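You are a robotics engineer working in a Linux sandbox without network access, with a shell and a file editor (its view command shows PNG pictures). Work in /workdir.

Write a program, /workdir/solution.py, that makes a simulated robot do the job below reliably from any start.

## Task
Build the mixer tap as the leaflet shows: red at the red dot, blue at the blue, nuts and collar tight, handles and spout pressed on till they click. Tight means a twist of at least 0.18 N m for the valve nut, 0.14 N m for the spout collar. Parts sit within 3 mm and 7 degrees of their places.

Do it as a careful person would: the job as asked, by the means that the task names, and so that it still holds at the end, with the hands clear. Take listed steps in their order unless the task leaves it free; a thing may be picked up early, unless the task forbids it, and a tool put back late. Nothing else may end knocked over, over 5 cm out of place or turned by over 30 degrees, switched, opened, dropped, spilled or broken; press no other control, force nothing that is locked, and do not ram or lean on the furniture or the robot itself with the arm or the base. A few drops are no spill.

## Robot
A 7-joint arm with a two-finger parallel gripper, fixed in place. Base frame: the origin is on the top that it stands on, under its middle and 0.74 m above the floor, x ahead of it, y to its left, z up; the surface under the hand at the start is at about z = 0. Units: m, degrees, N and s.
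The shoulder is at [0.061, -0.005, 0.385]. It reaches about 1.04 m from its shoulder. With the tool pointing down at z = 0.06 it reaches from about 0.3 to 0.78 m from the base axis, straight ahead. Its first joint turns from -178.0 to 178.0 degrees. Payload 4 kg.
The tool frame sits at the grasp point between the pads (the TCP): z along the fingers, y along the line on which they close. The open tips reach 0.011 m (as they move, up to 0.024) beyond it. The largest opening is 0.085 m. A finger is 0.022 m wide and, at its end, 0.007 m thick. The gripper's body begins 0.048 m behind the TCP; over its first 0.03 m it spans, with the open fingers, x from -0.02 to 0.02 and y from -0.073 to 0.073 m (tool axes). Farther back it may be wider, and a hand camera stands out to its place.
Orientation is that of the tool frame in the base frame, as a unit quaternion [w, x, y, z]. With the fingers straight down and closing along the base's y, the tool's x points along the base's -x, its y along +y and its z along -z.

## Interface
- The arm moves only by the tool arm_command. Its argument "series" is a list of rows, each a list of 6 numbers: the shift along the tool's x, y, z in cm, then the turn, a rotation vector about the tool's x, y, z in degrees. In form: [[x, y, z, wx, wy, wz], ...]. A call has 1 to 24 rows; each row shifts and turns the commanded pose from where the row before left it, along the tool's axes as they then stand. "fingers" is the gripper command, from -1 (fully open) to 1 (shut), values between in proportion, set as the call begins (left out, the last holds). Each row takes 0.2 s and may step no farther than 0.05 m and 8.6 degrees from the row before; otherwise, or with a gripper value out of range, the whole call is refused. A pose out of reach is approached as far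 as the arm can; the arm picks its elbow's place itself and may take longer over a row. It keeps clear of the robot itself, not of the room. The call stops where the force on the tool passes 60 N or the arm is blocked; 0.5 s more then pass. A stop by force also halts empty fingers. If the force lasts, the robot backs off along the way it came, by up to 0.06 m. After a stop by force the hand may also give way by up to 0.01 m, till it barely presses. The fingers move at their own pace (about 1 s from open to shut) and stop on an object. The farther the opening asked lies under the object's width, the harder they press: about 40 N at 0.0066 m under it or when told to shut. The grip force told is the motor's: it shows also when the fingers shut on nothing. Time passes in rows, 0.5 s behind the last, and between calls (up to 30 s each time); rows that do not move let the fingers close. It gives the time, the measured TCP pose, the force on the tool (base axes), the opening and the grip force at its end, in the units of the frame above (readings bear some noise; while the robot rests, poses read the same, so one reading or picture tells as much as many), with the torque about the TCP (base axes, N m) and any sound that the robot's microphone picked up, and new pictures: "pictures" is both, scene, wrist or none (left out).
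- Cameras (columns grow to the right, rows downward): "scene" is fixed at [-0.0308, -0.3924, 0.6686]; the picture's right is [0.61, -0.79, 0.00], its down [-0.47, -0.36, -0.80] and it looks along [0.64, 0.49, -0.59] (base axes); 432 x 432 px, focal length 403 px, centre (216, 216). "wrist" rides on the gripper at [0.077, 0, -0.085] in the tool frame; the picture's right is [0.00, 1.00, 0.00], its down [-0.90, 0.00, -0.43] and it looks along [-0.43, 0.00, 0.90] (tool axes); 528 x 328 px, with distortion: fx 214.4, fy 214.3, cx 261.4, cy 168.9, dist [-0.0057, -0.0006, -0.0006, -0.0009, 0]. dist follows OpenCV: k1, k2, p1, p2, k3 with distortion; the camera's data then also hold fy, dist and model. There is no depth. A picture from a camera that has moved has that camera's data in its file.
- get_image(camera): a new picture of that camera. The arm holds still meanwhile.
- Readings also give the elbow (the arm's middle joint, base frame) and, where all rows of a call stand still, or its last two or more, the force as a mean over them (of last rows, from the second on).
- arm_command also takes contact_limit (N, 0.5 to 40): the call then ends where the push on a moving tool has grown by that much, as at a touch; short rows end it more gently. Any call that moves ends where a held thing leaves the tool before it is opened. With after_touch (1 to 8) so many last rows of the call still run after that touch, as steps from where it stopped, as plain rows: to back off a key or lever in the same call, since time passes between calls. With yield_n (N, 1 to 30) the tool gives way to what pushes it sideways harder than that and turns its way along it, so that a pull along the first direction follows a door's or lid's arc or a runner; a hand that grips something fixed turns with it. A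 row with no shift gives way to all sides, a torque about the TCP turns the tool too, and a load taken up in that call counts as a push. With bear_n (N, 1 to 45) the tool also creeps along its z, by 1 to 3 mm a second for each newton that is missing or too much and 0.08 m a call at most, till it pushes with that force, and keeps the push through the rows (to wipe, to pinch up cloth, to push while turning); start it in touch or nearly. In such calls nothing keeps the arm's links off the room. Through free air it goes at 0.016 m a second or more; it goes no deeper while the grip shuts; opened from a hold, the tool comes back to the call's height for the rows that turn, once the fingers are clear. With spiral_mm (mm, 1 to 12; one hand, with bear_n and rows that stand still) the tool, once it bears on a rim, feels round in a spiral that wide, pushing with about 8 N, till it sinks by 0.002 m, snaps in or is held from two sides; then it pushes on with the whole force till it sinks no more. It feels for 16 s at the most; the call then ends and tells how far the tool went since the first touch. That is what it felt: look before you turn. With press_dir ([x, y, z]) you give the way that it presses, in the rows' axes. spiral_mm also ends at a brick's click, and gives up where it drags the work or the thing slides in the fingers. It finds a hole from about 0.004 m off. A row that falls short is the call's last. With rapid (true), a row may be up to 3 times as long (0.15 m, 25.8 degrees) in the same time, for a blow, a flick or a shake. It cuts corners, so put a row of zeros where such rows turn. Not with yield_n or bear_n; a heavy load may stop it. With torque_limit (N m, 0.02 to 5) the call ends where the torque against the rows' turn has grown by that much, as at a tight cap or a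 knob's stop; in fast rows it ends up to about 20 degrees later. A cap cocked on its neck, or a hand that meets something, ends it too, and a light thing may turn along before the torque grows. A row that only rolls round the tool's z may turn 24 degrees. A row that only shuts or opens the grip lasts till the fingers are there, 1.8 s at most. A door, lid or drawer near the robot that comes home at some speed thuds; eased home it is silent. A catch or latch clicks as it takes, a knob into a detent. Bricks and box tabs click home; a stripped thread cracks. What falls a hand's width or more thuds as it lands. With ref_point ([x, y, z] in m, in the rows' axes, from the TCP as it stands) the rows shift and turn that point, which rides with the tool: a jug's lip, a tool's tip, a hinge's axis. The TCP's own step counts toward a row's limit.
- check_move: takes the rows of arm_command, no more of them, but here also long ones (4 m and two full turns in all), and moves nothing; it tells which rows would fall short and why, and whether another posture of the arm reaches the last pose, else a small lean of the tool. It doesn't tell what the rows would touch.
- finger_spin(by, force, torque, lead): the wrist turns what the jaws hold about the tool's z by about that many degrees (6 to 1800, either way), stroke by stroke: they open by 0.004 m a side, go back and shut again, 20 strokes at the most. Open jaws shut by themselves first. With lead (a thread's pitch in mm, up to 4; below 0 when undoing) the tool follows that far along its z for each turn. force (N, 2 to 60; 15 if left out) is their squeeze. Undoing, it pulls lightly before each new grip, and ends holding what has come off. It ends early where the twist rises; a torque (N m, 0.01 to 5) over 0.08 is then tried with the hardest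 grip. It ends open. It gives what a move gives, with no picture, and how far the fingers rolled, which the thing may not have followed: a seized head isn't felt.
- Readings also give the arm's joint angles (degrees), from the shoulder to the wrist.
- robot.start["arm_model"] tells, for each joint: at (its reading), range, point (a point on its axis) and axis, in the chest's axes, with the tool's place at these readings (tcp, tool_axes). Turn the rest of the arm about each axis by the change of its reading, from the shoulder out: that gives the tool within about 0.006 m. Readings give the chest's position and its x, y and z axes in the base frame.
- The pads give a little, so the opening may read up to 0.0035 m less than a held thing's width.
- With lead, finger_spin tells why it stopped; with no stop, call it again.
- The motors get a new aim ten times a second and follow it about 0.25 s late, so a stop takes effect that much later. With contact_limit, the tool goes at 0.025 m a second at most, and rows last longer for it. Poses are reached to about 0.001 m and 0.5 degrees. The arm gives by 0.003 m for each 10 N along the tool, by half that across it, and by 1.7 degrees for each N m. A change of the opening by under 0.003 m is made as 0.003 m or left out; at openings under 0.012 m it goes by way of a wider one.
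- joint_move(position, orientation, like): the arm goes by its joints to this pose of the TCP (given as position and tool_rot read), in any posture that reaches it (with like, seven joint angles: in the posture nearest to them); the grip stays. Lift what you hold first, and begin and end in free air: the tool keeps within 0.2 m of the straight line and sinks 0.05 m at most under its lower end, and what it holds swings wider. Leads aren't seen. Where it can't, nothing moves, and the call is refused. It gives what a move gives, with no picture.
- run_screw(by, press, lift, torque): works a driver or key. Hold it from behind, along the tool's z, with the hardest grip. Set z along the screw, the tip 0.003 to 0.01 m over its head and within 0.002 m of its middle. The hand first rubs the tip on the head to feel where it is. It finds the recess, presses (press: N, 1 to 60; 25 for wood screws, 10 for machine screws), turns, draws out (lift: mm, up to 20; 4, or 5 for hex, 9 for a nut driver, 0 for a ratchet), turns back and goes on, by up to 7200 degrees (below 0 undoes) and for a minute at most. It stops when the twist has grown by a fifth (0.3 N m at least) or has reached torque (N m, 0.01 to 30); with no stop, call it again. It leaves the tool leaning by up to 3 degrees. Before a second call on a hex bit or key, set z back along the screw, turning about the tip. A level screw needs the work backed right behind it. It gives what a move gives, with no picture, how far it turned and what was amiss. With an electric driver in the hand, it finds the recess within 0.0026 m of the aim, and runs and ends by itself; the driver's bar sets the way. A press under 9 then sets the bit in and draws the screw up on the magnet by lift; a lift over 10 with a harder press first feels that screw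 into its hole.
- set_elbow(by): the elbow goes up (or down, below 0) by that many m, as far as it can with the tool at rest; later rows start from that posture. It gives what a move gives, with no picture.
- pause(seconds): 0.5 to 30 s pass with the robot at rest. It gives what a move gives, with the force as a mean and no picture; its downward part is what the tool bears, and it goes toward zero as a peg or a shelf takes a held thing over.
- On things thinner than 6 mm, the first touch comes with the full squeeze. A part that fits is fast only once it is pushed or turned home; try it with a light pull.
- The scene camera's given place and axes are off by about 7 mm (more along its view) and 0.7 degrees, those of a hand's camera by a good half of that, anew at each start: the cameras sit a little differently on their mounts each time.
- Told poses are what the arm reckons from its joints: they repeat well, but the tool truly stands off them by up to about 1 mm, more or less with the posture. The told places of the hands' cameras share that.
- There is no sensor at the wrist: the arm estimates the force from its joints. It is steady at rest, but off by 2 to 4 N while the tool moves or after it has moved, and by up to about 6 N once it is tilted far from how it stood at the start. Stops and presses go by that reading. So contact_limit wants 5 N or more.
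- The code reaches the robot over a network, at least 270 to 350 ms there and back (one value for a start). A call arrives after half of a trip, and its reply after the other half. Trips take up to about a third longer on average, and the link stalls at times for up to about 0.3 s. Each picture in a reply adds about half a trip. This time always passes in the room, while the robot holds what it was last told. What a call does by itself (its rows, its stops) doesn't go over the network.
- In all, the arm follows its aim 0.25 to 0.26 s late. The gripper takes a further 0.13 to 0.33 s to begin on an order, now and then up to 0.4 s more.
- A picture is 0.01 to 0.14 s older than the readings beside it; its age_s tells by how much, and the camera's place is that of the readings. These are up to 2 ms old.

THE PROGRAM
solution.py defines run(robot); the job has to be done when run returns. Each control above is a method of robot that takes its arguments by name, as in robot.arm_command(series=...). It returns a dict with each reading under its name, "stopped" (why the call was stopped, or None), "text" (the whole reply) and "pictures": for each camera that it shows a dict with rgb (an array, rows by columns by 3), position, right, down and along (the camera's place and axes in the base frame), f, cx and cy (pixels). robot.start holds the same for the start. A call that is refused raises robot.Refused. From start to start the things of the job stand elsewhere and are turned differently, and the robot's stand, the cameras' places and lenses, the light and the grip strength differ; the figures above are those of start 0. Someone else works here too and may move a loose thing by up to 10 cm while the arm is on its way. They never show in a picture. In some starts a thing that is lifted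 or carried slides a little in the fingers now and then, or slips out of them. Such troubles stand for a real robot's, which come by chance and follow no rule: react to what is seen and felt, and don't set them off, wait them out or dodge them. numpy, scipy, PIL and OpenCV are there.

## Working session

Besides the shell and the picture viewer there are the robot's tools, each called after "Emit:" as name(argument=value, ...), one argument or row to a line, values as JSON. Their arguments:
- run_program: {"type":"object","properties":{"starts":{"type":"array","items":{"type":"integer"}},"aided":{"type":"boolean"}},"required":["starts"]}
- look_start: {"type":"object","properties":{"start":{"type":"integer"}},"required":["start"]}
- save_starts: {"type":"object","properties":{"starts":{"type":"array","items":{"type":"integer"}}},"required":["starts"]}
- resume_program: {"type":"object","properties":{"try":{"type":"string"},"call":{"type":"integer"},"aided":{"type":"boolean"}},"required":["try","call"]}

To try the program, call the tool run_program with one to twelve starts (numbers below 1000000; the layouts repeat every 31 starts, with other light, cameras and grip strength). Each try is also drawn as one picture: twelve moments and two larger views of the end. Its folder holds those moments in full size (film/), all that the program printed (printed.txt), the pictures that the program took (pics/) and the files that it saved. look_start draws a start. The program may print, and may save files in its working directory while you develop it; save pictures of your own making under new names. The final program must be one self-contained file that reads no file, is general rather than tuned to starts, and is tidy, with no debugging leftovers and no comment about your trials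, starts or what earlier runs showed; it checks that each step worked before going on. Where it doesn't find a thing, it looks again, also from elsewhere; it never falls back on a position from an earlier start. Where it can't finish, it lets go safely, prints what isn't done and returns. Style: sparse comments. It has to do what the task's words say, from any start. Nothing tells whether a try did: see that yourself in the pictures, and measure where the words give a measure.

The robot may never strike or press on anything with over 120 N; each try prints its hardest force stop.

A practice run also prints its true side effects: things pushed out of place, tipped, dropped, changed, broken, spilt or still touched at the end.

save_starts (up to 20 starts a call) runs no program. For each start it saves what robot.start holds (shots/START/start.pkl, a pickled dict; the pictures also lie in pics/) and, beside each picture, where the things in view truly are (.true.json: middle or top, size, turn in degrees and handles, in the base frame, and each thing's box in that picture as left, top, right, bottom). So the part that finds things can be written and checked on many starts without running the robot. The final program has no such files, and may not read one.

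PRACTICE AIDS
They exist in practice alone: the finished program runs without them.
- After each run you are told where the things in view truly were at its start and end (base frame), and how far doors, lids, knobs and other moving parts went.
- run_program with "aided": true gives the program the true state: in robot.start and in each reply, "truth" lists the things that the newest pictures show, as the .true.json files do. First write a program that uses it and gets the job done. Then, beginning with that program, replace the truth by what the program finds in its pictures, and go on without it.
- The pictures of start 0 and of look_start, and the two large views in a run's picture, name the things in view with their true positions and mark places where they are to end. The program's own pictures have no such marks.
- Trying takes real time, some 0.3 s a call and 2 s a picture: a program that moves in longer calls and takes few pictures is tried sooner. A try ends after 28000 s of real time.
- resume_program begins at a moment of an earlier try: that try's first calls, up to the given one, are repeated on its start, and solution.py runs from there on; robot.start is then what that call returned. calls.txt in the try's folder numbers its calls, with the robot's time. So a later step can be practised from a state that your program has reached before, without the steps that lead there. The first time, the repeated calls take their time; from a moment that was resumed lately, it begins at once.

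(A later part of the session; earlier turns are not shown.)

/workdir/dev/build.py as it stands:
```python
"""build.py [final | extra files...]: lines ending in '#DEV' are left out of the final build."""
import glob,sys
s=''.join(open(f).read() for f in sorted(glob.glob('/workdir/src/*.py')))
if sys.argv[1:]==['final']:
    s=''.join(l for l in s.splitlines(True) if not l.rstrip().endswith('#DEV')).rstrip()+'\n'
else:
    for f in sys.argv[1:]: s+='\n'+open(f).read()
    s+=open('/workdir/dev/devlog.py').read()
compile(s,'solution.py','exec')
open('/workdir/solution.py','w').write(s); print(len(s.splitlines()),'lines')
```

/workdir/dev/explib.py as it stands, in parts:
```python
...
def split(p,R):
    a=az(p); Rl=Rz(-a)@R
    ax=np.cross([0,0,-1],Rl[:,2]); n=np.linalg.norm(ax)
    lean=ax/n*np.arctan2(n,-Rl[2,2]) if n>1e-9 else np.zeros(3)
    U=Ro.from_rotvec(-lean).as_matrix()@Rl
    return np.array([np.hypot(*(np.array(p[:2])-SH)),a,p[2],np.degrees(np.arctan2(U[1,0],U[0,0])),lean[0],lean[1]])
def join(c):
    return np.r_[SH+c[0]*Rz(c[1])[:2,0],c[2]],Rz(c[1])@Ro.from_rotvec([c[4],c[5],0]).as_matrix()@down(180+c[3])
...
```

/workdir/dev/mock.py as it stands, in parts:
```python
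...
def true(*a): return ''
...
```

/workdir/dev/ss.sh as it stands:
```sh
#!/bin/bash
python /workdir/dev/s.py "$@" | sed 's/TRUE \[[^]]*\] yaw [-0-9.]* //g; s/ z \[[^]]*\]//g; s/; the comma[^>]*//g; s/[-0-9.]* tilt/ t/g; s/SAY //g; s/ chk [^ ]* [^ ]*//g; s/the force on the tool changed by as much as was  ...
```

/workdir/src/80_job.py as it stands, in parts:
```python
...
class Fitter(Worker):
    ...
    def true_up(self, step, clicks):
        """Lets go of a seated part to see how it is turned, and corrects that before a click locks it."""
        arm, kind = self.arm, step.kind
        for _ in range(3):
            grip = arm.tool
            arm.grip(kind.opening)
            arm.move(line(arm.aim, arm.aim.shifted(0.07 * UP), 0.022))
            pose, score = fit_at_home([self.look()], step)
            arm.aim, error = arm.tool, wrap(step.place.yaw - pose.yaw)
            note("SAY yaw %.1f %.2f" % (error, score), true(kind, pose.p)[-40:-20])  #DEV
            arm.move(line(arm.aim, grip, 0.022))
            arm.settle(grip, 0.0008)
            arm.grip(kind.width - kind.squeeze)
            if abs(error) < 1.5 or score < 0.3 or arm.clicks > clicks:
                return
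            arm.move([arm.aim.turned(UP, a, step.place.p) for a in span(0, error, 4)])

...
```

View /workdir/tmp/a.png

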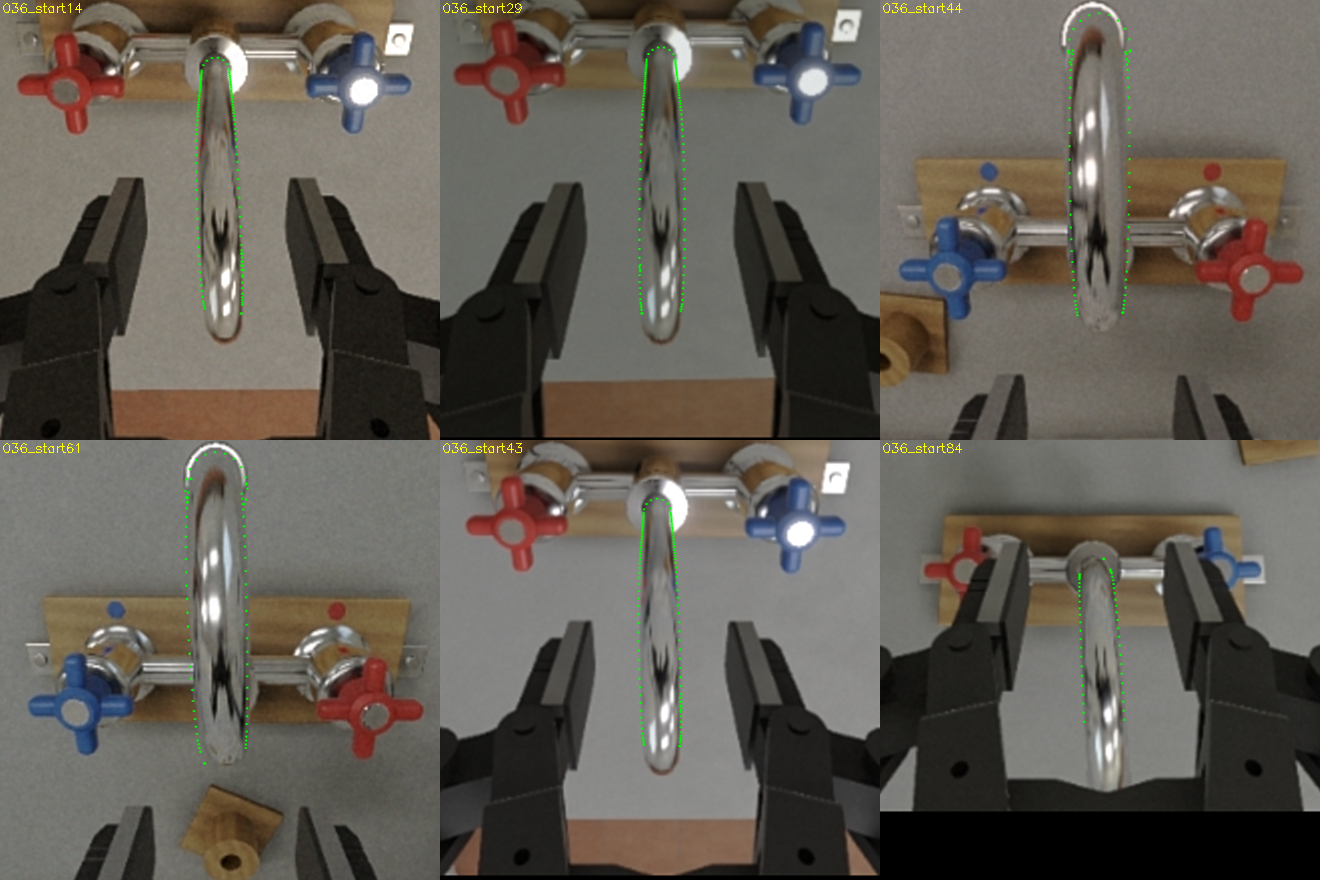

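```bash
cd /workdir && sed -i 's/if abs(error) < 1.5 or score/if abs(error) < 1.2 or score/' src/80_job.py && python dev/build.py
```

```text
1789 lines
```

Emit:
run_program(
  starts=[62,63,64,65,66,80],
  aided=true,
)

```text
start 62: the program ran to its end; ended at 900 s after 487 calls; force stops 0; side effects: none; picture: runs/037_start62/film.png
truly, at the start (base frame, m): seat seal middle [0.286, 0.283, 0.007], turned -114.0 degrees; red cartridge middle [0.498, 0.12, 0.027], turned 86.0 degrees; valve shroud middle [0.284, 0.17, 0.014], turned -7.0 degrees; seat seal middle [0.462, 0.111, 0.007], turned -2.0 degrees; blue cartridge middle [0.221, 0.275, 0.027], turned 82.0 degrees; valve shroud middle [0.688, 0.078, 0.014], turned 121.0 degrees; spout bush middle [0.622, 0.091, 0.014], turned -73.0 degrees; valve nut middle [0.268, 0.057, 0.007], turned 13.0 degrees; red tap handle middle [0.285, 0.363, 0.014], turned -55.0 degrees; valve nut middle [0.804, 0.037, 0.007], turned 50.0 degrees; blue tap handle middle [0.713, 0.285, 0.014], turned -134.0 degrees; spout collar middle [0.467, 0.41, 0.007], turned 173.0 degrees; swan spout middle [0.572, 0.34, 0.089], turned -98.0 degrees
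truly, at the end (base frame, m): valve shroud middle [0.586, 0.23, 0.074], turned -27.0 degrees; valve shroud middle [0.436, 0.23, 0.074], turned 140.0 degrees; red tap handle middle [0.435, 0.23, 0.104], turned -90.0 degrees; blue tap handle middle [0.585, 0.23, 0.104], turned -90.0 degrees; spout collar middle [0.51, 0.23, 0.071], turned 66.0 degrees; swan spout middle [0.509, 0.184, 0.129], turned -1.0 degrees; spout block middle [0.618, 0.334, 0.024], turned -8.0 degrees; leaflet middle [0.523, 0.559, 0.133], turned 1.0 degrees
The tap is built.

start 63: the program ran to its end; ended at 1593 s after 851 calls; force stops 0; side effects: none; picture: runs/037_start63/film.png
truly, at the start (base frame, m): seat seal middle [0.43, 0.404, 0.007], turned 36.0 degrees; red cartridge middle [0.593, 0.179, 0.027], turned 117.0 degrees; valve shroud middle [0.522, 0.154, 0.014], turned 102.0 degrees; seat seal middle [0.419, 0.202, 0.007], turned 91.0 degrees; blue cartridge middle [0.557, 0.092, 0.027], turned 44.0 degrees; valve shroud middle [0.698, 0.141, 0.014], turned 9.0 degrees; spout bush middle [0.633, 0.117, 0.014], turned 180.0 degrees; valve nut middle [0.37, 0.278, 0.007], turned -77.0 degrees; red tap handle middle [0.365, 0.354, 0.014], turned -119.0 degrees; valve nut middle [0.795, 0.18, 0.007], turned 135.0 degrees; blue tap handle middle [0.792, 0.263, 0.014], turned -153.0 degrees; spout collar middle [0.521, 0.419, 0.007], turned 160.0 degrees; swan spout middle [0.654, 0.394, 0.089], turned -103.0 degrees; leaflet middle [0.623, 0.589, 0.133], turned -1.0 degrees
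truly, at the end (base frame, m): valve shroud middle [0.485, 0.28, 0.074], turned 112.0 degrees; blue cartridge middle [0.636, 0.28, 0.081], turned 63.0 degrees; valve shroud middle [0.635, 0.279, 0.074], turned 28.0 degrees; spout bush middle [0.56, 0.28, 0.061], turned -164.0 degrees; red tap handle middle [0.484, 0.279, 0.104], turned -90.0 degrees; blue tap handle middle [0.917, 0.262, 0.014], turned -68.0 degrees; spout collar middle [0.56, 0.28, 0.071], turned 144.0 degrees; swan spout middle [0.654, 0.394, 0.089], turned -103.0 degrees
Trying the nut again: stopped in row 4: the held thing left the tool; the commanded pose is now the measured one.
Trying the nut again: the nut is not where it was.
Trying the blue handle again: stopped in row 5: the held thing left the tool; the commanded pose is now the measured one.
Trying the blue handle again: the hand cannot get at the blue handle.
Trying the blue handle again: the hand cannot get at the blue handle.
Trying the blue handle again: the hand cannot get at the blue handle.
Trying the blue handle again: the hand cannot get at the blue handle.
Trying the blue handle again: the hand cannot get at the blue handle.
Trying the blue handle again: the hand cannot get at the blue handle.
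Stopped: the hand cannot get at the blue handle. Not done: blue handle, spout.

start 64: the program ran to its end; ended at 1171 s after 661 calls; force stops 0; side effects: none; picture: runs/037_start64/film.png
truly, at the start (base frame, m): seat seal middle [0.337, 0.169, 0.007], turned 169.0 degrees; red cartridge middle [0.739, 0.482, 0.027], turned -88.0 degrees; valve shroud middle [0.493, 0.18, 0.014], turned 161.0 degrees; seat seal middle [0.643, 0.159, 0.007], turned -123.0 degrees; blue cartridge middle [0.214, 0.484, 0.027], turned 73.0 degrees; valve shroud middle [0.732, 0.395, 0.014], turned 69.0 degrees; spout bush middle [0.252, 0.33, 0.014], turned -54.0 degrees; valve nut middle [0.266, 0.071, 0.007], turned 59.0 degrees; red tap handle middle [0.238, 0.237, 0.014], turned 151.0 degrees; valve nut middle [0.72, 0.253, 0.007], turned 116.0 degrees; blue tap handle middle [0.652, 0.361, 0.014], turned 174.0 degrees; spout collar middle [0.383, 0.394, 0.007], turned -105.0 degrees; swan spout middle [0.494, 0.404, 0.089], turned -93.0 degrees
truly, at the end (base frame, m): valve shroud middle [0.385, 0.28, 0.074], turned -139.0 degrees; valve shroud middle [0.536, 0.28, 0.074], turned 69.0 degrees; red tap handle middle [0.385, 0.28, 0.104], turned -180.0 degrees; blue tap handle middle [0.535, 0.28, 0.104], turned 180.0 degrees; spout collar middle [0.46, 0.28, 0.071], turned -155.0 degrees; swan spout middle [0.46, 0.234, 0.129], turned 0.0 degrees; spout block middle [0.541, 0.401, 0.024], turned -3.0 degrees; leaflet middle [0.463, 0.571, 0.133], turned 0.0 degrees
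The tap is built.

start 65: the program ran to its end; ended at 1116 s after 565 calls; force stops 0; side effects: none; picture: runs/037_start65/film.png
truly, at the start (base frame, m): seat seal middle [0.488, 0.194, 0.007], turned -164.0 degrees; red cartridge middle [0.704, 0.035, 0.027], turned -37.0 degrees; valve shroud middle [0.474, 0.024, 0.014], turned -17.0 degrees; seat seal middle [0.842, 0.254, 0.007], turned -94.0 degrees; blue cartridge middle [0.168, 0.186, 0.027], turned 17.0 degrees; valve shroud middle [0.838, 0.374, 0.014], turned 97.0 degrees; spout bush middle [0.332, 0.407, 0.014], turned -107.0 degrees; valve nut middle [0.284, 0.22, 0.007], turned 107.0 degrees; red tap handle middle [0.283, 0.304, 0.014], turned 9.0 degrees; valve nut middle [0.701, 0.204, 0.007], turned -68.0 degrees; blue tap handle middle [0.662, 0.399, 0.014], turned -2.0 degrees; spout collar middle [0.406, 0.396, 0.007], turned 103.0 degrees; swan spout middle [0.527, 0.401, 0.089], turned -102.0 degrees; leaflet middle [0.481, 0.609, 0.133], turned 1.0 degrees; spout block middle [0.573, 0.391, 0.024], turned -12.0 degrees
truly, at the end (base frame, m): valve shroud middle [0.435, 0.281, 0.074], turned 24.0 degrees; valve shroud middle [0.585, 0.28, 0.074], turned 137.0 degrees; red tap handle middle [0.435, 0.28, 0.104], turned 0.0 degrees; blue tap handle middle [0.585, 0.28, 0.104], turned 1.0 degrees; spout collar middle [0.51, 0.28, 0.071], turned 74.0 degrees; swan spout middle [0.51, 0.234, 0.129], turned 0.0 degrees; spout block middle [0.577, 0.39, 0.024], turned -12.0 degrees; leaflet middle [0.481, 0.609, 0.133], turned 1.0 degrees
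Trying the shroud again: the shroud is not where it was.
Trying the shroud again: stopped in row 12: the held thing left the tool; the commanded pose is now the measured one.
The tap is built.

start 66: the program ran to its end; ended at 1312 s after 757 calls; force stops 0; side effects: none; picture: runs/037_start66/film.png
truly, at the start (base frame, m): seat seal middle [0.14, 0.235, 0.007], turned -34.0 degrees; red cartridge middle [0.624, 0.02, 0.027], turned -159.0 degrees; valve shroud middle [0.415, -0.037, 0.014], turned -100.0 degrees; seat seal middle [0.566, 0.09, 0.007], turned -154.0 degrees; blue cartridge middle [0.42, 0.101, 0.027], turned -175.0 degrees; valve shroud middle [0.746, 0.245, 0.014], turned 61.0 degrees; spout bush middle [0.289, 0.238, 0.014], turned 176.0 degrees; valve nut middle [0.214, 0.211, 0.007], turned 154.0 degrees; red tap handle middle [0.288, 0.344, 0.014], turned -14.0 degrees; valve nut middle [0.865, 0.259, 0.007], turned -19.0 degrees; blue tap handle middle [0.62, 0.28, 0.014], turned -92.0 degrees; spout collar middle [0.364, 0.281, 0.007], turned 28.0 degrees; swan spout middle [0.415, 0.308, 0.089], turned -62.0 degrees; leaflet middle [0.423, 0.512, 0.133], turned -1.0 degrees; spout block middle [0.457, 0.33, 0.024], turned 28.0 degrees
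truly, at the end (base frame, m): valve shroud middle [0.385, 0.18, 0.074], turned -60.0 degrees; valve shroud middle [0.535, 0.18, 0.074], turned 74.0 degrees; red tap handle middle [0.385, 0.181, 0.104], turned -90.0 degrees; blue tap handle middle [0.535, 0.18, 0.104], turned -90.0 degrees; spout collar middle [0.46, 0.18, 0.071], turned 67.0 degrees; swan spout middle [0.459, 0.134, 0.129], turned -1.0 degrees; spout block middle [0.456, 0.329, 0.024], turned 25.0 degrees; leaflet middle [0.423, 0.512, 0.133], turned -1.0 degrees
Trying the nut again: stopped in row 7: the held thing left the tool; the commanded pose is now the measured one.
Trying the shroud again: stopped in row 4: the held thing left the tool; the commanded pose is now the measured one.
The tap is built.

start 80: the program ran to its end; ended at 1129 s after 598 calls; force stops 0; side effects: none; picture: runs/037_start80/film.png
truly, at the start (base frame, m): seat seal middle [0.332, 0.263, 0.007], turned 100.0 degrees; red cartridge middle [0.587, 0.401, 0.027], turned 20.0 degrees; valve shroud middle [0.431, 0.133, 0.014], turned -107.0 degrees; seat seal middle [0.732, 0.186, 0.007], turned -167.0 degrees; blue cartridge middle [0.487, 0.063, 0.027], turned -127.0 degrees; valve shroud middle [0.835, 0.433, 0.014], turned -71.0 degrees; spout bush middle [0.495, 0.307, 0.014], turned 84.0 degrees; valve nut middle [0.34, 0.101, 0.007], turned 90.0 degrees; red tap handle middle [0.381, 0.325, 0.014], turned 96.0 degrees; valve nut middle [0.874, 0.061, 0.007], turned -166.0 degrees; blue tap handle middle [0.745, 0.112, 0.014], turned 55.0 degrees; spout collar middle [0.554, 0.345, 0.007], turned 2.0 degrees; swan spout middle [0.611, 0.347, 0.089], turned -88.0 degrees
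truly, at the end (base frame, m): valve shroud middle [0.486, 0.23, 0.074], turned -97.0 degrees; valve shroud middle [0.635, 0.23, 0.074], turned -171.0 degrees; red tap handle middle [0.485, 0.23, 0.104], turned 90.0 degrees; blue tap handle middle [0.635, 0.23, 0.104], turned 91.0 degrees; spout collar middle [0.56, 0.23, 0.071], turned -26.0 degrees; swan spout middle [0.56, 0.184, 0.129], turned 0.0 degrees; spout block middle [0.66, 0.349, 0.024], turned 1.0 degrees; leaflet middle [0.531, 0.554, 0.133], turned 4.0 degrees
Trying the seal again: the fingers did not get the seal.
The tap is built.
```

```bash
cd /workdir && bash dev/ss.sh 037_start63 | cut -c1-420;  bash dev/ss.sh 037_start62 037_start64 037_start65 037_start66 037_start80 | grep -E "==|T T|<|nut|collar|L.*L" | cut -c1-200; grep -A70 "STEP blue handle" runs/037_start63/notes.txt | grep -v "get_i\|fingers=-1.0" | cut -c1-210
```

```text
== 037_start63
seal: T L-0.1
seal: T L0.6
red cart: T L-0.9
blue car: T hold(0.44,0.49@0) L-0.2
nut: T L0.9ssssss(.06)s(.17)s(.53)s(.40)
nut: T <stopped in row 4: the held thing left the tool> plan7.8 T plan10.2 plan15.8 T plan10.2 plan15.7 T plan10.2 plan15.8 T plan10.1 plan15.8 T plan10.2 plan15.8 T plan10.2 plan15.8 T plan10.2 plan15.8 <the nut is not where it was> <close 180 yaw  t 180> plan7.7 T plan10.2 plan15.7 T plan10.2 plan9.8 T T L0.7ssssssssss(.47)s(.51)
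bush: T L9.8 L0.2
collar: T L0.7ssss(.05)sss(.30)s(.16)s(.57)
shroud: T L0.1
shroud: T L0.4
red hand: T L0.1 click25
blue han: plan3.2 T <stopped in row 5: the held thing left the tool> <get at> <the hand cannot get at the blue handle> <get at> <the hand cannot get at the blue handle> <get at> <the hand cannot get at the blue handle> <get at> <the hand cannot get at the blue handle> <get at> <the hand cannot get at the blue handle> <get at> <the hand cannot get at the blue handle> <get at> <the hand cannot get at the blue handle> <
== 037_start62
seal: T L2.8 L4.9 L-0.2
nut: T T L0.4ss(.08)ssss(.34)s(.53)
nut: T L0.7ssssssssss(.58)s(.53)
collar: T L1.4s(-.01)sssss(.61)s(.24)
spout: T L-0.8 <yaw 0.9 0.60  0.181] yaw -1.0 til> click25 <cpu 60>
== 037_start64
seal: T L3.9 L3.4 L0.4
red cart: plan3.4 T T L-1.2
nut: T L9.8 L0.3ss(.04)ssss(.08)s(.50)s(.23)s(.18)s(.25)s(.13)s(.31)s(.25)s(.26)s(.21)
nut: T T L0.5ssssss(.25)s(.28)s(.37)s(.30)
collar: <swing -20.0 0.017 0.000 0.000 lean 0> T T L0.6ssssss(.49)s(.34)
shroud: T T L-0.3
spout: T L-0.9 <yaw 0.2 0.70  0.231] yaw -1.0 til> click25 <cpu 68>
== 037_start65
seal: plan3.2 T T L1.3
blue car: T T L-0.2
nut: T L0.7ssssss(.03)s(.25)s(.58)
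nut: T L0.4ssssssss(.40)s(.48)
bush: T L9.2 L0.4
collar: T L0.7ssssss(.68)s(.33)
shroud: plan3.5 <the shroud is not where it was> plan5.0 T <stopped in row 12: the held thing left the tool> T L1.1
spout: T L31.4 L31.5 L31.3 L28.7 L30.5 L2.6 <yaw -1.3 0.57 , 0.231] yaw 0.0 til> <yaw -0.7 0.61 , 0.231] yaw 0.0 til> click15 <cpu 103>
== 037_start66
seal: T L5.5 L4.7 L-0.4
seal: plan3.7 T T L-0.2
nut: T L0.7s(.23)s(.02)s(-.03)ssss(.04)s(.13)s(.05)s(.11)s(.66)s(.50)
nut: plan3.4 T <stopped in row 7: the held thing left the tool> <close 180  yaw  t 180> plan7.7 T plan10.2 plan10.2 T plan3.2 T L0.4sss(.13)sss(.01)s(.51)s(.52)
collar: <swing -60.0 0.072 0.000 0.000 lean 0> T T L0.8ss(.09)ss(.21)s(-.02)s(.05)s(.34)s(.66)
shroud: T <stopped in row 4: the held thing left the tool> T L-0.6
blue han: T L14.5 L7.6 L9.7 L16.3 L7.6 L8.5 L0.2 click25
spout: T L-1.3 <yaw 1.7 0.60  0.131] yaw -3.0 til> <yaw 0.2 0.61  0.131] yaw -1.0 til> click25 <cpu 114>
== 037_start80
seal: T L4.5 L5.2 L0.4
seal: <the fingers did not get the seal> <close 0 39] yaw  t 0> T L0.3
red cart: <swing -110.0 0.028 0.000 0.000 lean 0> T T L-0.6
nut: T L0.9s(-.05)ssssss(.37)s(.50)
nut: plan3.2 T T L0.9s(-.04)sssss(.51)s(.64)
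collar: T L0.8s(.01)s(-.05)s(.00)sss(.05)s(.52)s(.17)
shroud: plan3.8 T T L16.1 L-0.1
spout: T L-1.0 <yaw -2.3 0.57 , 0.181] yaw 3.0 til> <yaw -1.4 0.59 , 0.181] yaw 2.0 til> <yaw -1.3 0.62 , 0.181] yaw 2.0 til> click25 <cpu 94>
STEP blue handle 0
  #654 check series=16  every row is in reach
plan cost 3.2 gap 14.0 [  0.7735  20.0054   0.0305 -37.4746 -12.1682 -15.8725] [0.   0.   0.06]
  #655 arm_c series=1 1177.4 [0.4851,0.2793,0.1707] [0.0,0.6,-1.7] 0.0 31.4 tz -0.06 j[33,42,0,92,0,46,12] 
  #656 arm_c series=12 fingers=-0.224 1181.6 [0.7873,0.2644,0.091] [-0.5,-0.9,0.4] 0.0517 0.1 tz 0.11 j[32,74,22,40,-9,52,-41] 
sight blue handle [0.7909 0.2631 0.    ] [-0.2755 -0.1743  0.    ] 27 0.8 TRUE [0.792, 0.263] yaw -153.0 tilt 0 z [0.0, 0.028]
  #658 arm_c series=4 contact=8 1185.7 [0.7862,0.2646,0.0305] [0.2,0.3,2.9] 0.0517 0.1 tz 0.13 j[32,79,22,39,-9,48,-43] 
  #659 arm_c series=1 fingers=0.388 1188.1 [0.7873,0.2648,0.0315] [-0.6,0.7,3.8] 0.0391 38.5 tz 0.14 j[32,80,22,38,-9,49,-43] 
in hand [-6.7839  0.0387 30.7592] 0.0391
  #661 arm_c series=4 1190.4 [0.7867,0.2637,0.0901] [0.3,0.3,0.0] 0.0391 38.8 tz -0.22 j[32,74,22,40,-9,53,-42] 
  #662 check series=12  every row is in reach
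plan cost 1.2 gap 14.0 [  0.6167  14.984    0.0343 -14.984   -5.1884 -19.3849] [0.   0.   0.06]
  #663 arm_c series=9 1194.6 [0.7365,0.2206,0.0912] [-0.1,0.1,-0.5] 0.0255 0.1 tz -0.09 j[31,64,19,65,-9,36,-30] stopped in row 5: the held thing left the tool; the commanded pose is now the measured one
  #664 arm_c series=4 1196.3 [0.7364,0.2207,0.0912] [-0.1,0.0,-0.5] 0.0255 0.0 tz -0.08 j[31,64,19,65,-9,36,-30] 
TROUBLE stopped in row 5: the held thing left the tool; the commanded pose is now the measured one
  #667 arm_c series=4 1199.1 [0.7365,0.2207,0.0912] [-0.2,0.1,-0.5] 0.0255 0.1 tz -0.09 j[31,64,19,65,-9,36,-30] 
  #668 arm_c series=1 1200.4 [0.7364,0.2205,0.1113] [0.7,-0.3,-0.1] 0.0255 0.1 tz -0.14 j[31,62,19,65,-9,38,-30] 
leaflet [0.6202 0.4928 0.    ] 0.8565422523912355
block [0.6991 0.3837 0.    ] 0.48250773555963355
spout [0.6977 0.3826 0.006 ] 165.33308767367626 0.4158154597309992
found blue handle [0.9171 0.2625 0.    ] 22 0 0.58
SAY get at
TROUBLE the hand cannot get at the blue handle
```

```bash
cd /workdir && awk '/STEP nut/{n++} n==2' runs/037_start63/notes.txt | awk '/STEP bush/{exit} {print}' | grep -v "get_i\|fingers=-1.0\|check series" | cut -c1-170 | sed -n 12,62p; awk '/STEP nut/{n++} n==2' runs/037_start63/notes.txt | awk '/STEP bush/{exit} {print}' | grep -E "^(sight|plan|found|SAY)" | cut -c1-150 | tail -22
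```

```text
leaflet [0.6203 0.4929 0.    ] 0.851101930951373
block [0.699  0.3837 0.    ] 0.475192836836251
spout [0.698  0.3835 0.006 ] 167.68584706934763 0.43814117464494384
found collar [0.5206 0.4186 0.    ] 0 0 0.72
found bush [0.6317 0.1159 0.    ] 0 0 0.68
found shroud [0.6966 0.1408 0.    ] 0 0 0.65
found red handle [0.3638 0.3539 0.    ] 61 0 0.64
found blue handle [0.791  0.2631 0.    ] 27 0 0.63
found shroud [0.5215 0.1538 0.    ] 0 0 0.61
found nut [0.8066 0.1335 0.014 ] 180 180 0.84
plan cost 7.8 gap 14.0 [  0.7514   9.2004   0.0247  60.7996  48.0105 -26.8326] [0.   0.   0.06]
  #238 arm_c series=15 fingers=-0.153 441.1 [0.8014,0.1238,0.0826] [-1.4,-2.1,-2.2] 0.0486 0.1 tz -0.49 j[-19,85,-28,45,-34,54,108] 
sight nut [0.8085 0.1342 0.014 ] [1.8761 0.7732 0.    ] 180 0.83 
  #240 arm_c series=4 contact=8 445.1 [0.8032,0.1216,0.0244] [-0.6,0.1,-0.3] 0.0486 0.0 tz -0.04 j[-18,91,-29,39,-34,54,111] 
  #241 arm_c series=1 fingers=0.459 446.8 [0.8034,0.1211,0.0248] [-0.7,0.0,0.2] 0.0361 38.2 tz -0.05 j[-18,91,-29,39,-34,54,111] 
in hand [-0.8818 -0.0016 17.8406] 0.0361
  #243 arm_c series=4 449.0 [0.8035,0.1214,0.0845] [0.1,0.6,-1.6] 0.0361 38.5 tz -0.07 j[-19,84,-29,45,-33,53,108] 
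plan cost 10.2 gap 14.0 [ 0.4162 17.3541  0.0345 -2.3541  1.4414 35.0631] [0.   0.   0.06]
  #245 arm_c series=18 454.9 [0.4575,0.1247,0.0942] [2.6,-1.5,-0.5] 0.0357 39.1 tz -0.33 j[25,64,17,73,-14,80,9] 
  #246 arm_c series=3 456.4 [0.4583,0.1248,0.0464] [0.1,-1.9,1.1] 0.0357 39.0 tz -0.37 j[24,69,16,72,-15,77,9] 
  #247 arm_c series=6 contact=5 458.6 [0.4581,0.1248,0.0329] [-0.2,-1.4,1.0] 0.0357 38.2 tz -0.19 j[24,70,16,71,-15,76,9] stopped in row 6: the force on the tool changed 
  #248 arm_c series=1 fingers=-0.153 460.1 [0.4581,0.1248,0.0328] [-0.2,-1.3,0.9] 0.0486 0.0 tz -0.19 j[24,70,16,71,-15,76,9] 
  #249 arm_c series=3 462.3 [0.4571,0.125,0.0933] [0.8,-1.5,-0.4] 0.0486 0.2 tz -0.24 j[25,64,16,73,-14,80,9] 
plan cost 15.8 gap 14.0 [ 0.3943 17.5682  0.0324 -2.8596  0.     -0.    ] [0.   0.   0.06]
  #251 arm_c series=6 fingers=-0.153 464.9 [0.4357,0.1186,0.0927] [0.7,-0.6,-1.3] 0.0486 0.0 tz 0.07 j[30,43,18,118,-32,24,28] 
sight nut [0.4502 0.1208 0.0174] [ 2.7217 -1.2337  0.    ] 103 0.7 TRUE [0.443, 0.119] yaw -75.0 tilt 90 z [-0.003, 0.039]
  #253 arm_c series=4 contact=8 468.9 [0.4382,0.118,0.0322] [-1.5,-1.5,1.8] 0.0486 0.1 tz -0.1 j[25,51,11,117,-35,15,29] 
  #254 arm_c series=1 fingers=0.459 470.6 [0.4384,0.118,0.0323] [-1.5,-1.6,1.9] 0.0353 38.8 tz -0.11 j[25,51,11,117,-36,15,29] 
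in hand [11.9721 -0.0343 14.824 ] 0.0353
  #256 arm_c series=5 473.0 [0.4385,0.1179,0.0926] [-0.9,-0.5,-1.5] 0.0353 39.0 tz -0.1 j[30,43,18,117,-31,24,25] 
plan cost 10.2 gap 14.0 [ 0.3933 17.4912  0.0352 -2.4912  0.0044  0.101 ] [0.   0.   0.06]
  #258 arm_c series=2 475.6 [0.4344,0.1181,0.095] [1.1,-0.6,-0.9] 0.0353 38.6 tz -0.06 j[30,43,18,118,-30,24,26] 
  #259 arm_c series=3 477.0 [0.4351,0.1189,0.047] [0.3,-0.3,1.5] 0.0353 39.0 tz -0.13 j[27,49,13,117,-35,17,31] 
  #260 arm_c series=6 contact=5 479.3 [0.4346,0.1188,0.0323] [0.4,-0.7,2.2] 0.035 38.6 tz -0.01 j[26,51,11,117,-36,15,31] stopped in row 6: the force on the tool changed 
  #261 arm_c series=1 fingers=-0.153 480.7 [0.4353,0.118,0.0324] [0.1,-0.3,1.4] 0.0486 0.1 tz 0.0 j[25,51,11,117,-36,15,32] 
  #262 arm_c series=3 482.1 [0.4348,0.1181,0.0954] [-1.2,0.3,-1.7] 0.0486 0.1 tz -0.17 j[30,43,18,118,-31,24,27] 
plan cost 15.7 gap 14.0 [ 0.3929 17.5915  0.0325 -2.1973  0.     -0.    ] [0.   0.   0.06]
  #264 arm_c series=2 fingers=-0.153 483.8 [0.4345,0.1191,0.0925] [-0.3,-0.4,0.5] 0.0486 0.1 tz -0.02 j[30,43,18,118,-31,24,27] 
sight nut [0.4468 0.1208 0.0174] [ 0.7545 -1.13    0.    ] 105 0.75 TRUE [0.44, 0.119] yaw -73.0 tilt 90 z [-0.005, 0.039]
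  #266 arm_c series=4 contact=8 487.9 [0.436,0.118,0.0315] [0.2,-1.6,1.2] 0.0486 0.2 tz -0.03 j[24,51,10,117,-35,14,31] 
  #267 arm_c series=1 fingers=0.459 489.8 [0.436,0.118,0.0319] [0.4,-1.4,1.7] 0.035 38.7 tz -0.03 j[24,51,10,117,-35,14,31] 
in hand [11.1678  0.0201 14.4762] 0.035
  #269 arm_c series=4 492.0 [0.4351,0.117,0.0921] [0.8,0.0,-1.4] 0.035 39.1 tz -0.02 j[30,43,18,118,-33,24,29] 
plan cost 10.2 gap 14.0 [ 0.394  17.4866  0.0348 -2.4866 -0.0088 -0.2015] [0.   0.   0.06]
  #271 arm_c series=2 494.5 [0.4369,0.1196,0.0952] [-0.1,-1.3,-1.8] 0.035 38.6 tz 0.09 j[30,43,19,118,-32,24,28] 
  #272 arm_c series=3 495.9 [0.4362,0.1186,0.047] [-0.5,-2.2,0.7] 0.035 38.9 tz -0.16 j[26,49,12,118,-35,16,31] 
  #273 arm_c series=6 contact=5 498.3 [0.4369,0.1183,0.0319] [-1.7,-0.6,1.3] 0.035 38.8 tz -0.04 j[25,51,11,117,-36,14,32] stopped in row 6: the force on the tool changed
  #274 arm_c series=1 fingers=-0.153 499.9 [0.4364,0.1193,0.0319] [-1.2,-0.6,0.7] 0.0486 0.1 tz -0.02 j[25,51,10,117,-36,14,32] 
  #275 arm_c series=3 501.4 [0.4362,0.1187,0.0951] [0.5,-0.6,0.0] 0.0486 0.1 tz -0.12 j[30,43,18,118,-31,24,28] 
plan cost 15.8 gap 14.0 [ 0.3943 17.4372  0.0325 -2.4873  0.     -0.    ] [0.   0.   0.06]
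  #277 arm_c series=2 fingers=-0.153 503.1 [0.4363,0.119,0.0924] [0.0,-0.9,1.2] 0.0486 0.2 tz -0.22 j[30,43,18,117,-31,24,27] 
sight nut [0.4345 0.1187 0.0174] [-12.5401  -2.2639   0.    ] 98 0.24 TRUE [0.417, 0.113] yaw -119.0 tilt 180 z [0.0, 0.014]
found collar [0.5207 0.4188 0.    ] 0 0 0.72
found shroud [0.6965 0.1408 0.    ] 0 0 0.68
found bush [0.6311 0.1161 0.    ] 0 0 0.68
found red handle [0.3639 0.354  0.    ] 61 0 0.63
found blue handle [0.7912 0.2633 0.    ] 28 0 0.62
found shroud [0.5213 0.154  0.    ] 0 0 0.59
found nut [0.4157 0.1134 0.014 ] 180 180 0.83
plan cost 1.2 gap 14.0 [ 0.3734 17.681   0.12    2.319   0.     -0.    ] [0.   0.   0.06]
SAY close 180 yaw -119.0 tilt 180 z [0.0, 0.014]
plan cost 7.7 gap 14.0 [  0.3736  19.7681   0.0247 -89.7681 -54.9995  -0.2226] [0.   0.   0.06]
sight nut [0.4168 0.1124 0.014 ] [ 0.3627 -0.6679  0.    ] 180 0.91 TRUE [0.417, 0.113] yaw -119.0 tilt 180 z [0.0, 0.014]
plan cost 10.2 gap 14.0 [ 0.4107 14.6901  0.0349  0.3099 -0.1898 35.1016] [0.   0.   0.06]
plan cost 15.7 gap 14.0 [ 0.3875 14.7311  0.0324  0.1215  0.     -0.    ] [0.   0.   0.06]
sight nut [0.4468 0.1013 0.0174] [ 0.3905 -0.298   0.    ] -77 0.72 TRUE [0.44, 0.099] yaw -75.0 tilt 90 z [-0.008, 0.043]
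plan cost 10.2 gap 14.0 [ 0.5639 18.4162  0.0351 -3.4162  0.0149  0.2496] [0.   0.   0.06]
plan cost 9.8 gap 14.0 [  0.5519  18.3276   0.0301  -3.1717  -2.7664 -49.9234] [0.   0.   0.06]
sight nut [0.6078 0.1794 0.0174] [ 0.0537 -0.5748  0.    ] -73 0.52 TRUE [0.601, 0.178] yaw -74.0 tilt 90 z [-0.008, 0.043]
plan cost 1.1 gap 14.0 [ 0.3796 44.955   0.0277  0.045  -0.0314 40.0438] [0.   0.   0.06]
plan cost 1.3 gap 14.0 [ 0.3664 44.7798  0.026   1.0638  0.     -0.    ] [0.   0.   0.06]
sight nut [0.3201 0.2581 0.    ] [0.0343 0.0452 0.    ] -24 0.89 TRUE [0.32, 0.258] yaw -90.0 tilt 0 z [0.0, 0.014]
plan cost 1.2 gap 14.0 [ 0.6398 25.9254  0.0941  4.0777  0.0195 -0.1796] [0.   0.   0.06]
```

```bash
cd /workdir && cat > tmp/tw.py <<'EOF'
import glob,re
for r in sorted(glob.glob('runs/03[67]_*')):
    out=[]
    for l in open(r+'/notes.txt'):
        w=l.split()
        if l.startswith(('STEP nut','STEP collar')): out.append([]); tot=0
        elif l.startswith('stroke'): tot+=abs(int(w[1])); last=abs(int(w[1]))
        elif l.startswith('twist'):
            if float(w[1])>0.13 or (out[-1] and tot>900): out[-1].append('%d:%s'%(tot,w[1].replace('0.','.')))
            tot+=15
    print(r[5:],' | '.join(' '.join(o) for o in out))
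EOF
python tmp/tw.py; python - <<'EOF'
import json,glob
for f in sorted(glob.glob('/workdir/shots/*/pics/*scene.true.json'))[:12]:
    d=json.load(open(f)); d=d if isinstance(d,list) else d.get('things',d)
    for t in d:
        if 'handle' in t['name']: print({k:v for k,v in t.items() if k in('size','yaw')},end=' ')
EOF
```

```text
036_start14 1087:.37 1104:.43 | 1074:.19 1113:.45 1129:.66 | 1082:.29 1105:.56
036_start29 1113:.57 1134:.34 | 1124:.30 1172:.68 | 30:.19 1006:.03 1087:.37 1103:.20
036_start43 1080:.33 1131:.44 | 1108:.61 1124:.38 | 1082:.32 1098:.33
036_start44 1100:.65 1121:.51 | 1074:.15 1123:.52 1142:.58 | 1086:.37 1112:.44
036_start61 1108:.46 1124:.38 | 1133:.37 1149:.51 | 1081:.69 1105:.35
036_start84 370:.20 662:.18 1076:.29 1115:.57 | 637:.26 777:.17 1104:.57 1124:.46 | 1082:.17 1107:.71 1133:.41
037_start62 1105:.34 1121:.53 | 1120:.58 1162:.53 | 1076:.61 1092:.24
037_start63 1069:.17 1112:.53 1128:.40 | 1100:.47 1119:.51 | 1061:.30 1081:.16 1097:.57
037_start64 1104:.50 1122:.23 1140:.18 1157:.25 1173:.13 1190:.31 1206:.25 1223:.26 1239:.21 | 1084:.25 1131:.28 1147:.37 1164:.30 | 1083:.49 1104:.34
037_start65 1119:.25 1136:.58 | 1084:.40 1165:.48 | 1085:.68 1102:.33
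037_start66 125:.23 914:.13 954:.05 1075:.11 1110:.66 1132:.50 | 1129:.51 1152:.52 | 637:.21 1060:.34 1088:.66
037_start80 1115:.37 1134:.50 | 1081:.51 1100:.64 | 1070:.52 1086:.17
{'size': [0.054, 0.054, 0.028], 'yaw': -55.0} {'size': [0.054, 0.054, 0.028], 'yaw': -134.0} {'size': [0.054, 0.054, 0.028], 'yaw': -119.0} {'size': [0.054, 0.054, 0.028], 'yaw': -153.0} {'size': [0.054, 0.054, 0.028], 'yaw': -77.0} {'size': [0.054, 0.054, 0.028], 'yaw': -98.0} {'size': [0.054, 0.054, 0.028], 'yaw': -63.0} {'size': [0.054, 0.054, 0.028], 'yaw': 120.0} {'size': [0.054, 0.054, 0.028], 'yaw': 117.0} {'size': [0.054, 0.054, 0.028], 'yaw': 74.0} {'size': [0.054, 0.054, 0.028], 'yaw': 180.0} {'size': [0.054, 0.054, 0.028], 'yaw': -32.0} {'size': [0.054, 0.054, 0.028], 'yaw': -169.0} {'size': [0.054, 0.054, 0.028], 'yaw': 101.0} {'size': [0.054, 0.054, 0.028], 'yaw': 96.0} {'size': [0.054, 0.054, 0.028], 'yaw': 85.0} {'size': [0.054, 0.054, 0.028], 'yaw': 74.0} {'size': [0.054, 0.054, 0.028], 'yaw': -2.0} {'size': [0.054, 0.054, 0.028], 'yaw': 101.0} {'size': [0.054, 0.054, 0.028], 'yaw': -55.0} {'size': [0.054, 0.054, 0.028], 'yaw': 96.0} {'size': [0.054, 0.054, 0.028], 'yaw': 55.0} {'size': [0.054, 0.054, 0.028], 'yaw': -93.0} {'size': [0.054, 0.054, 0.028], 'yaw': 101.0} 
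```

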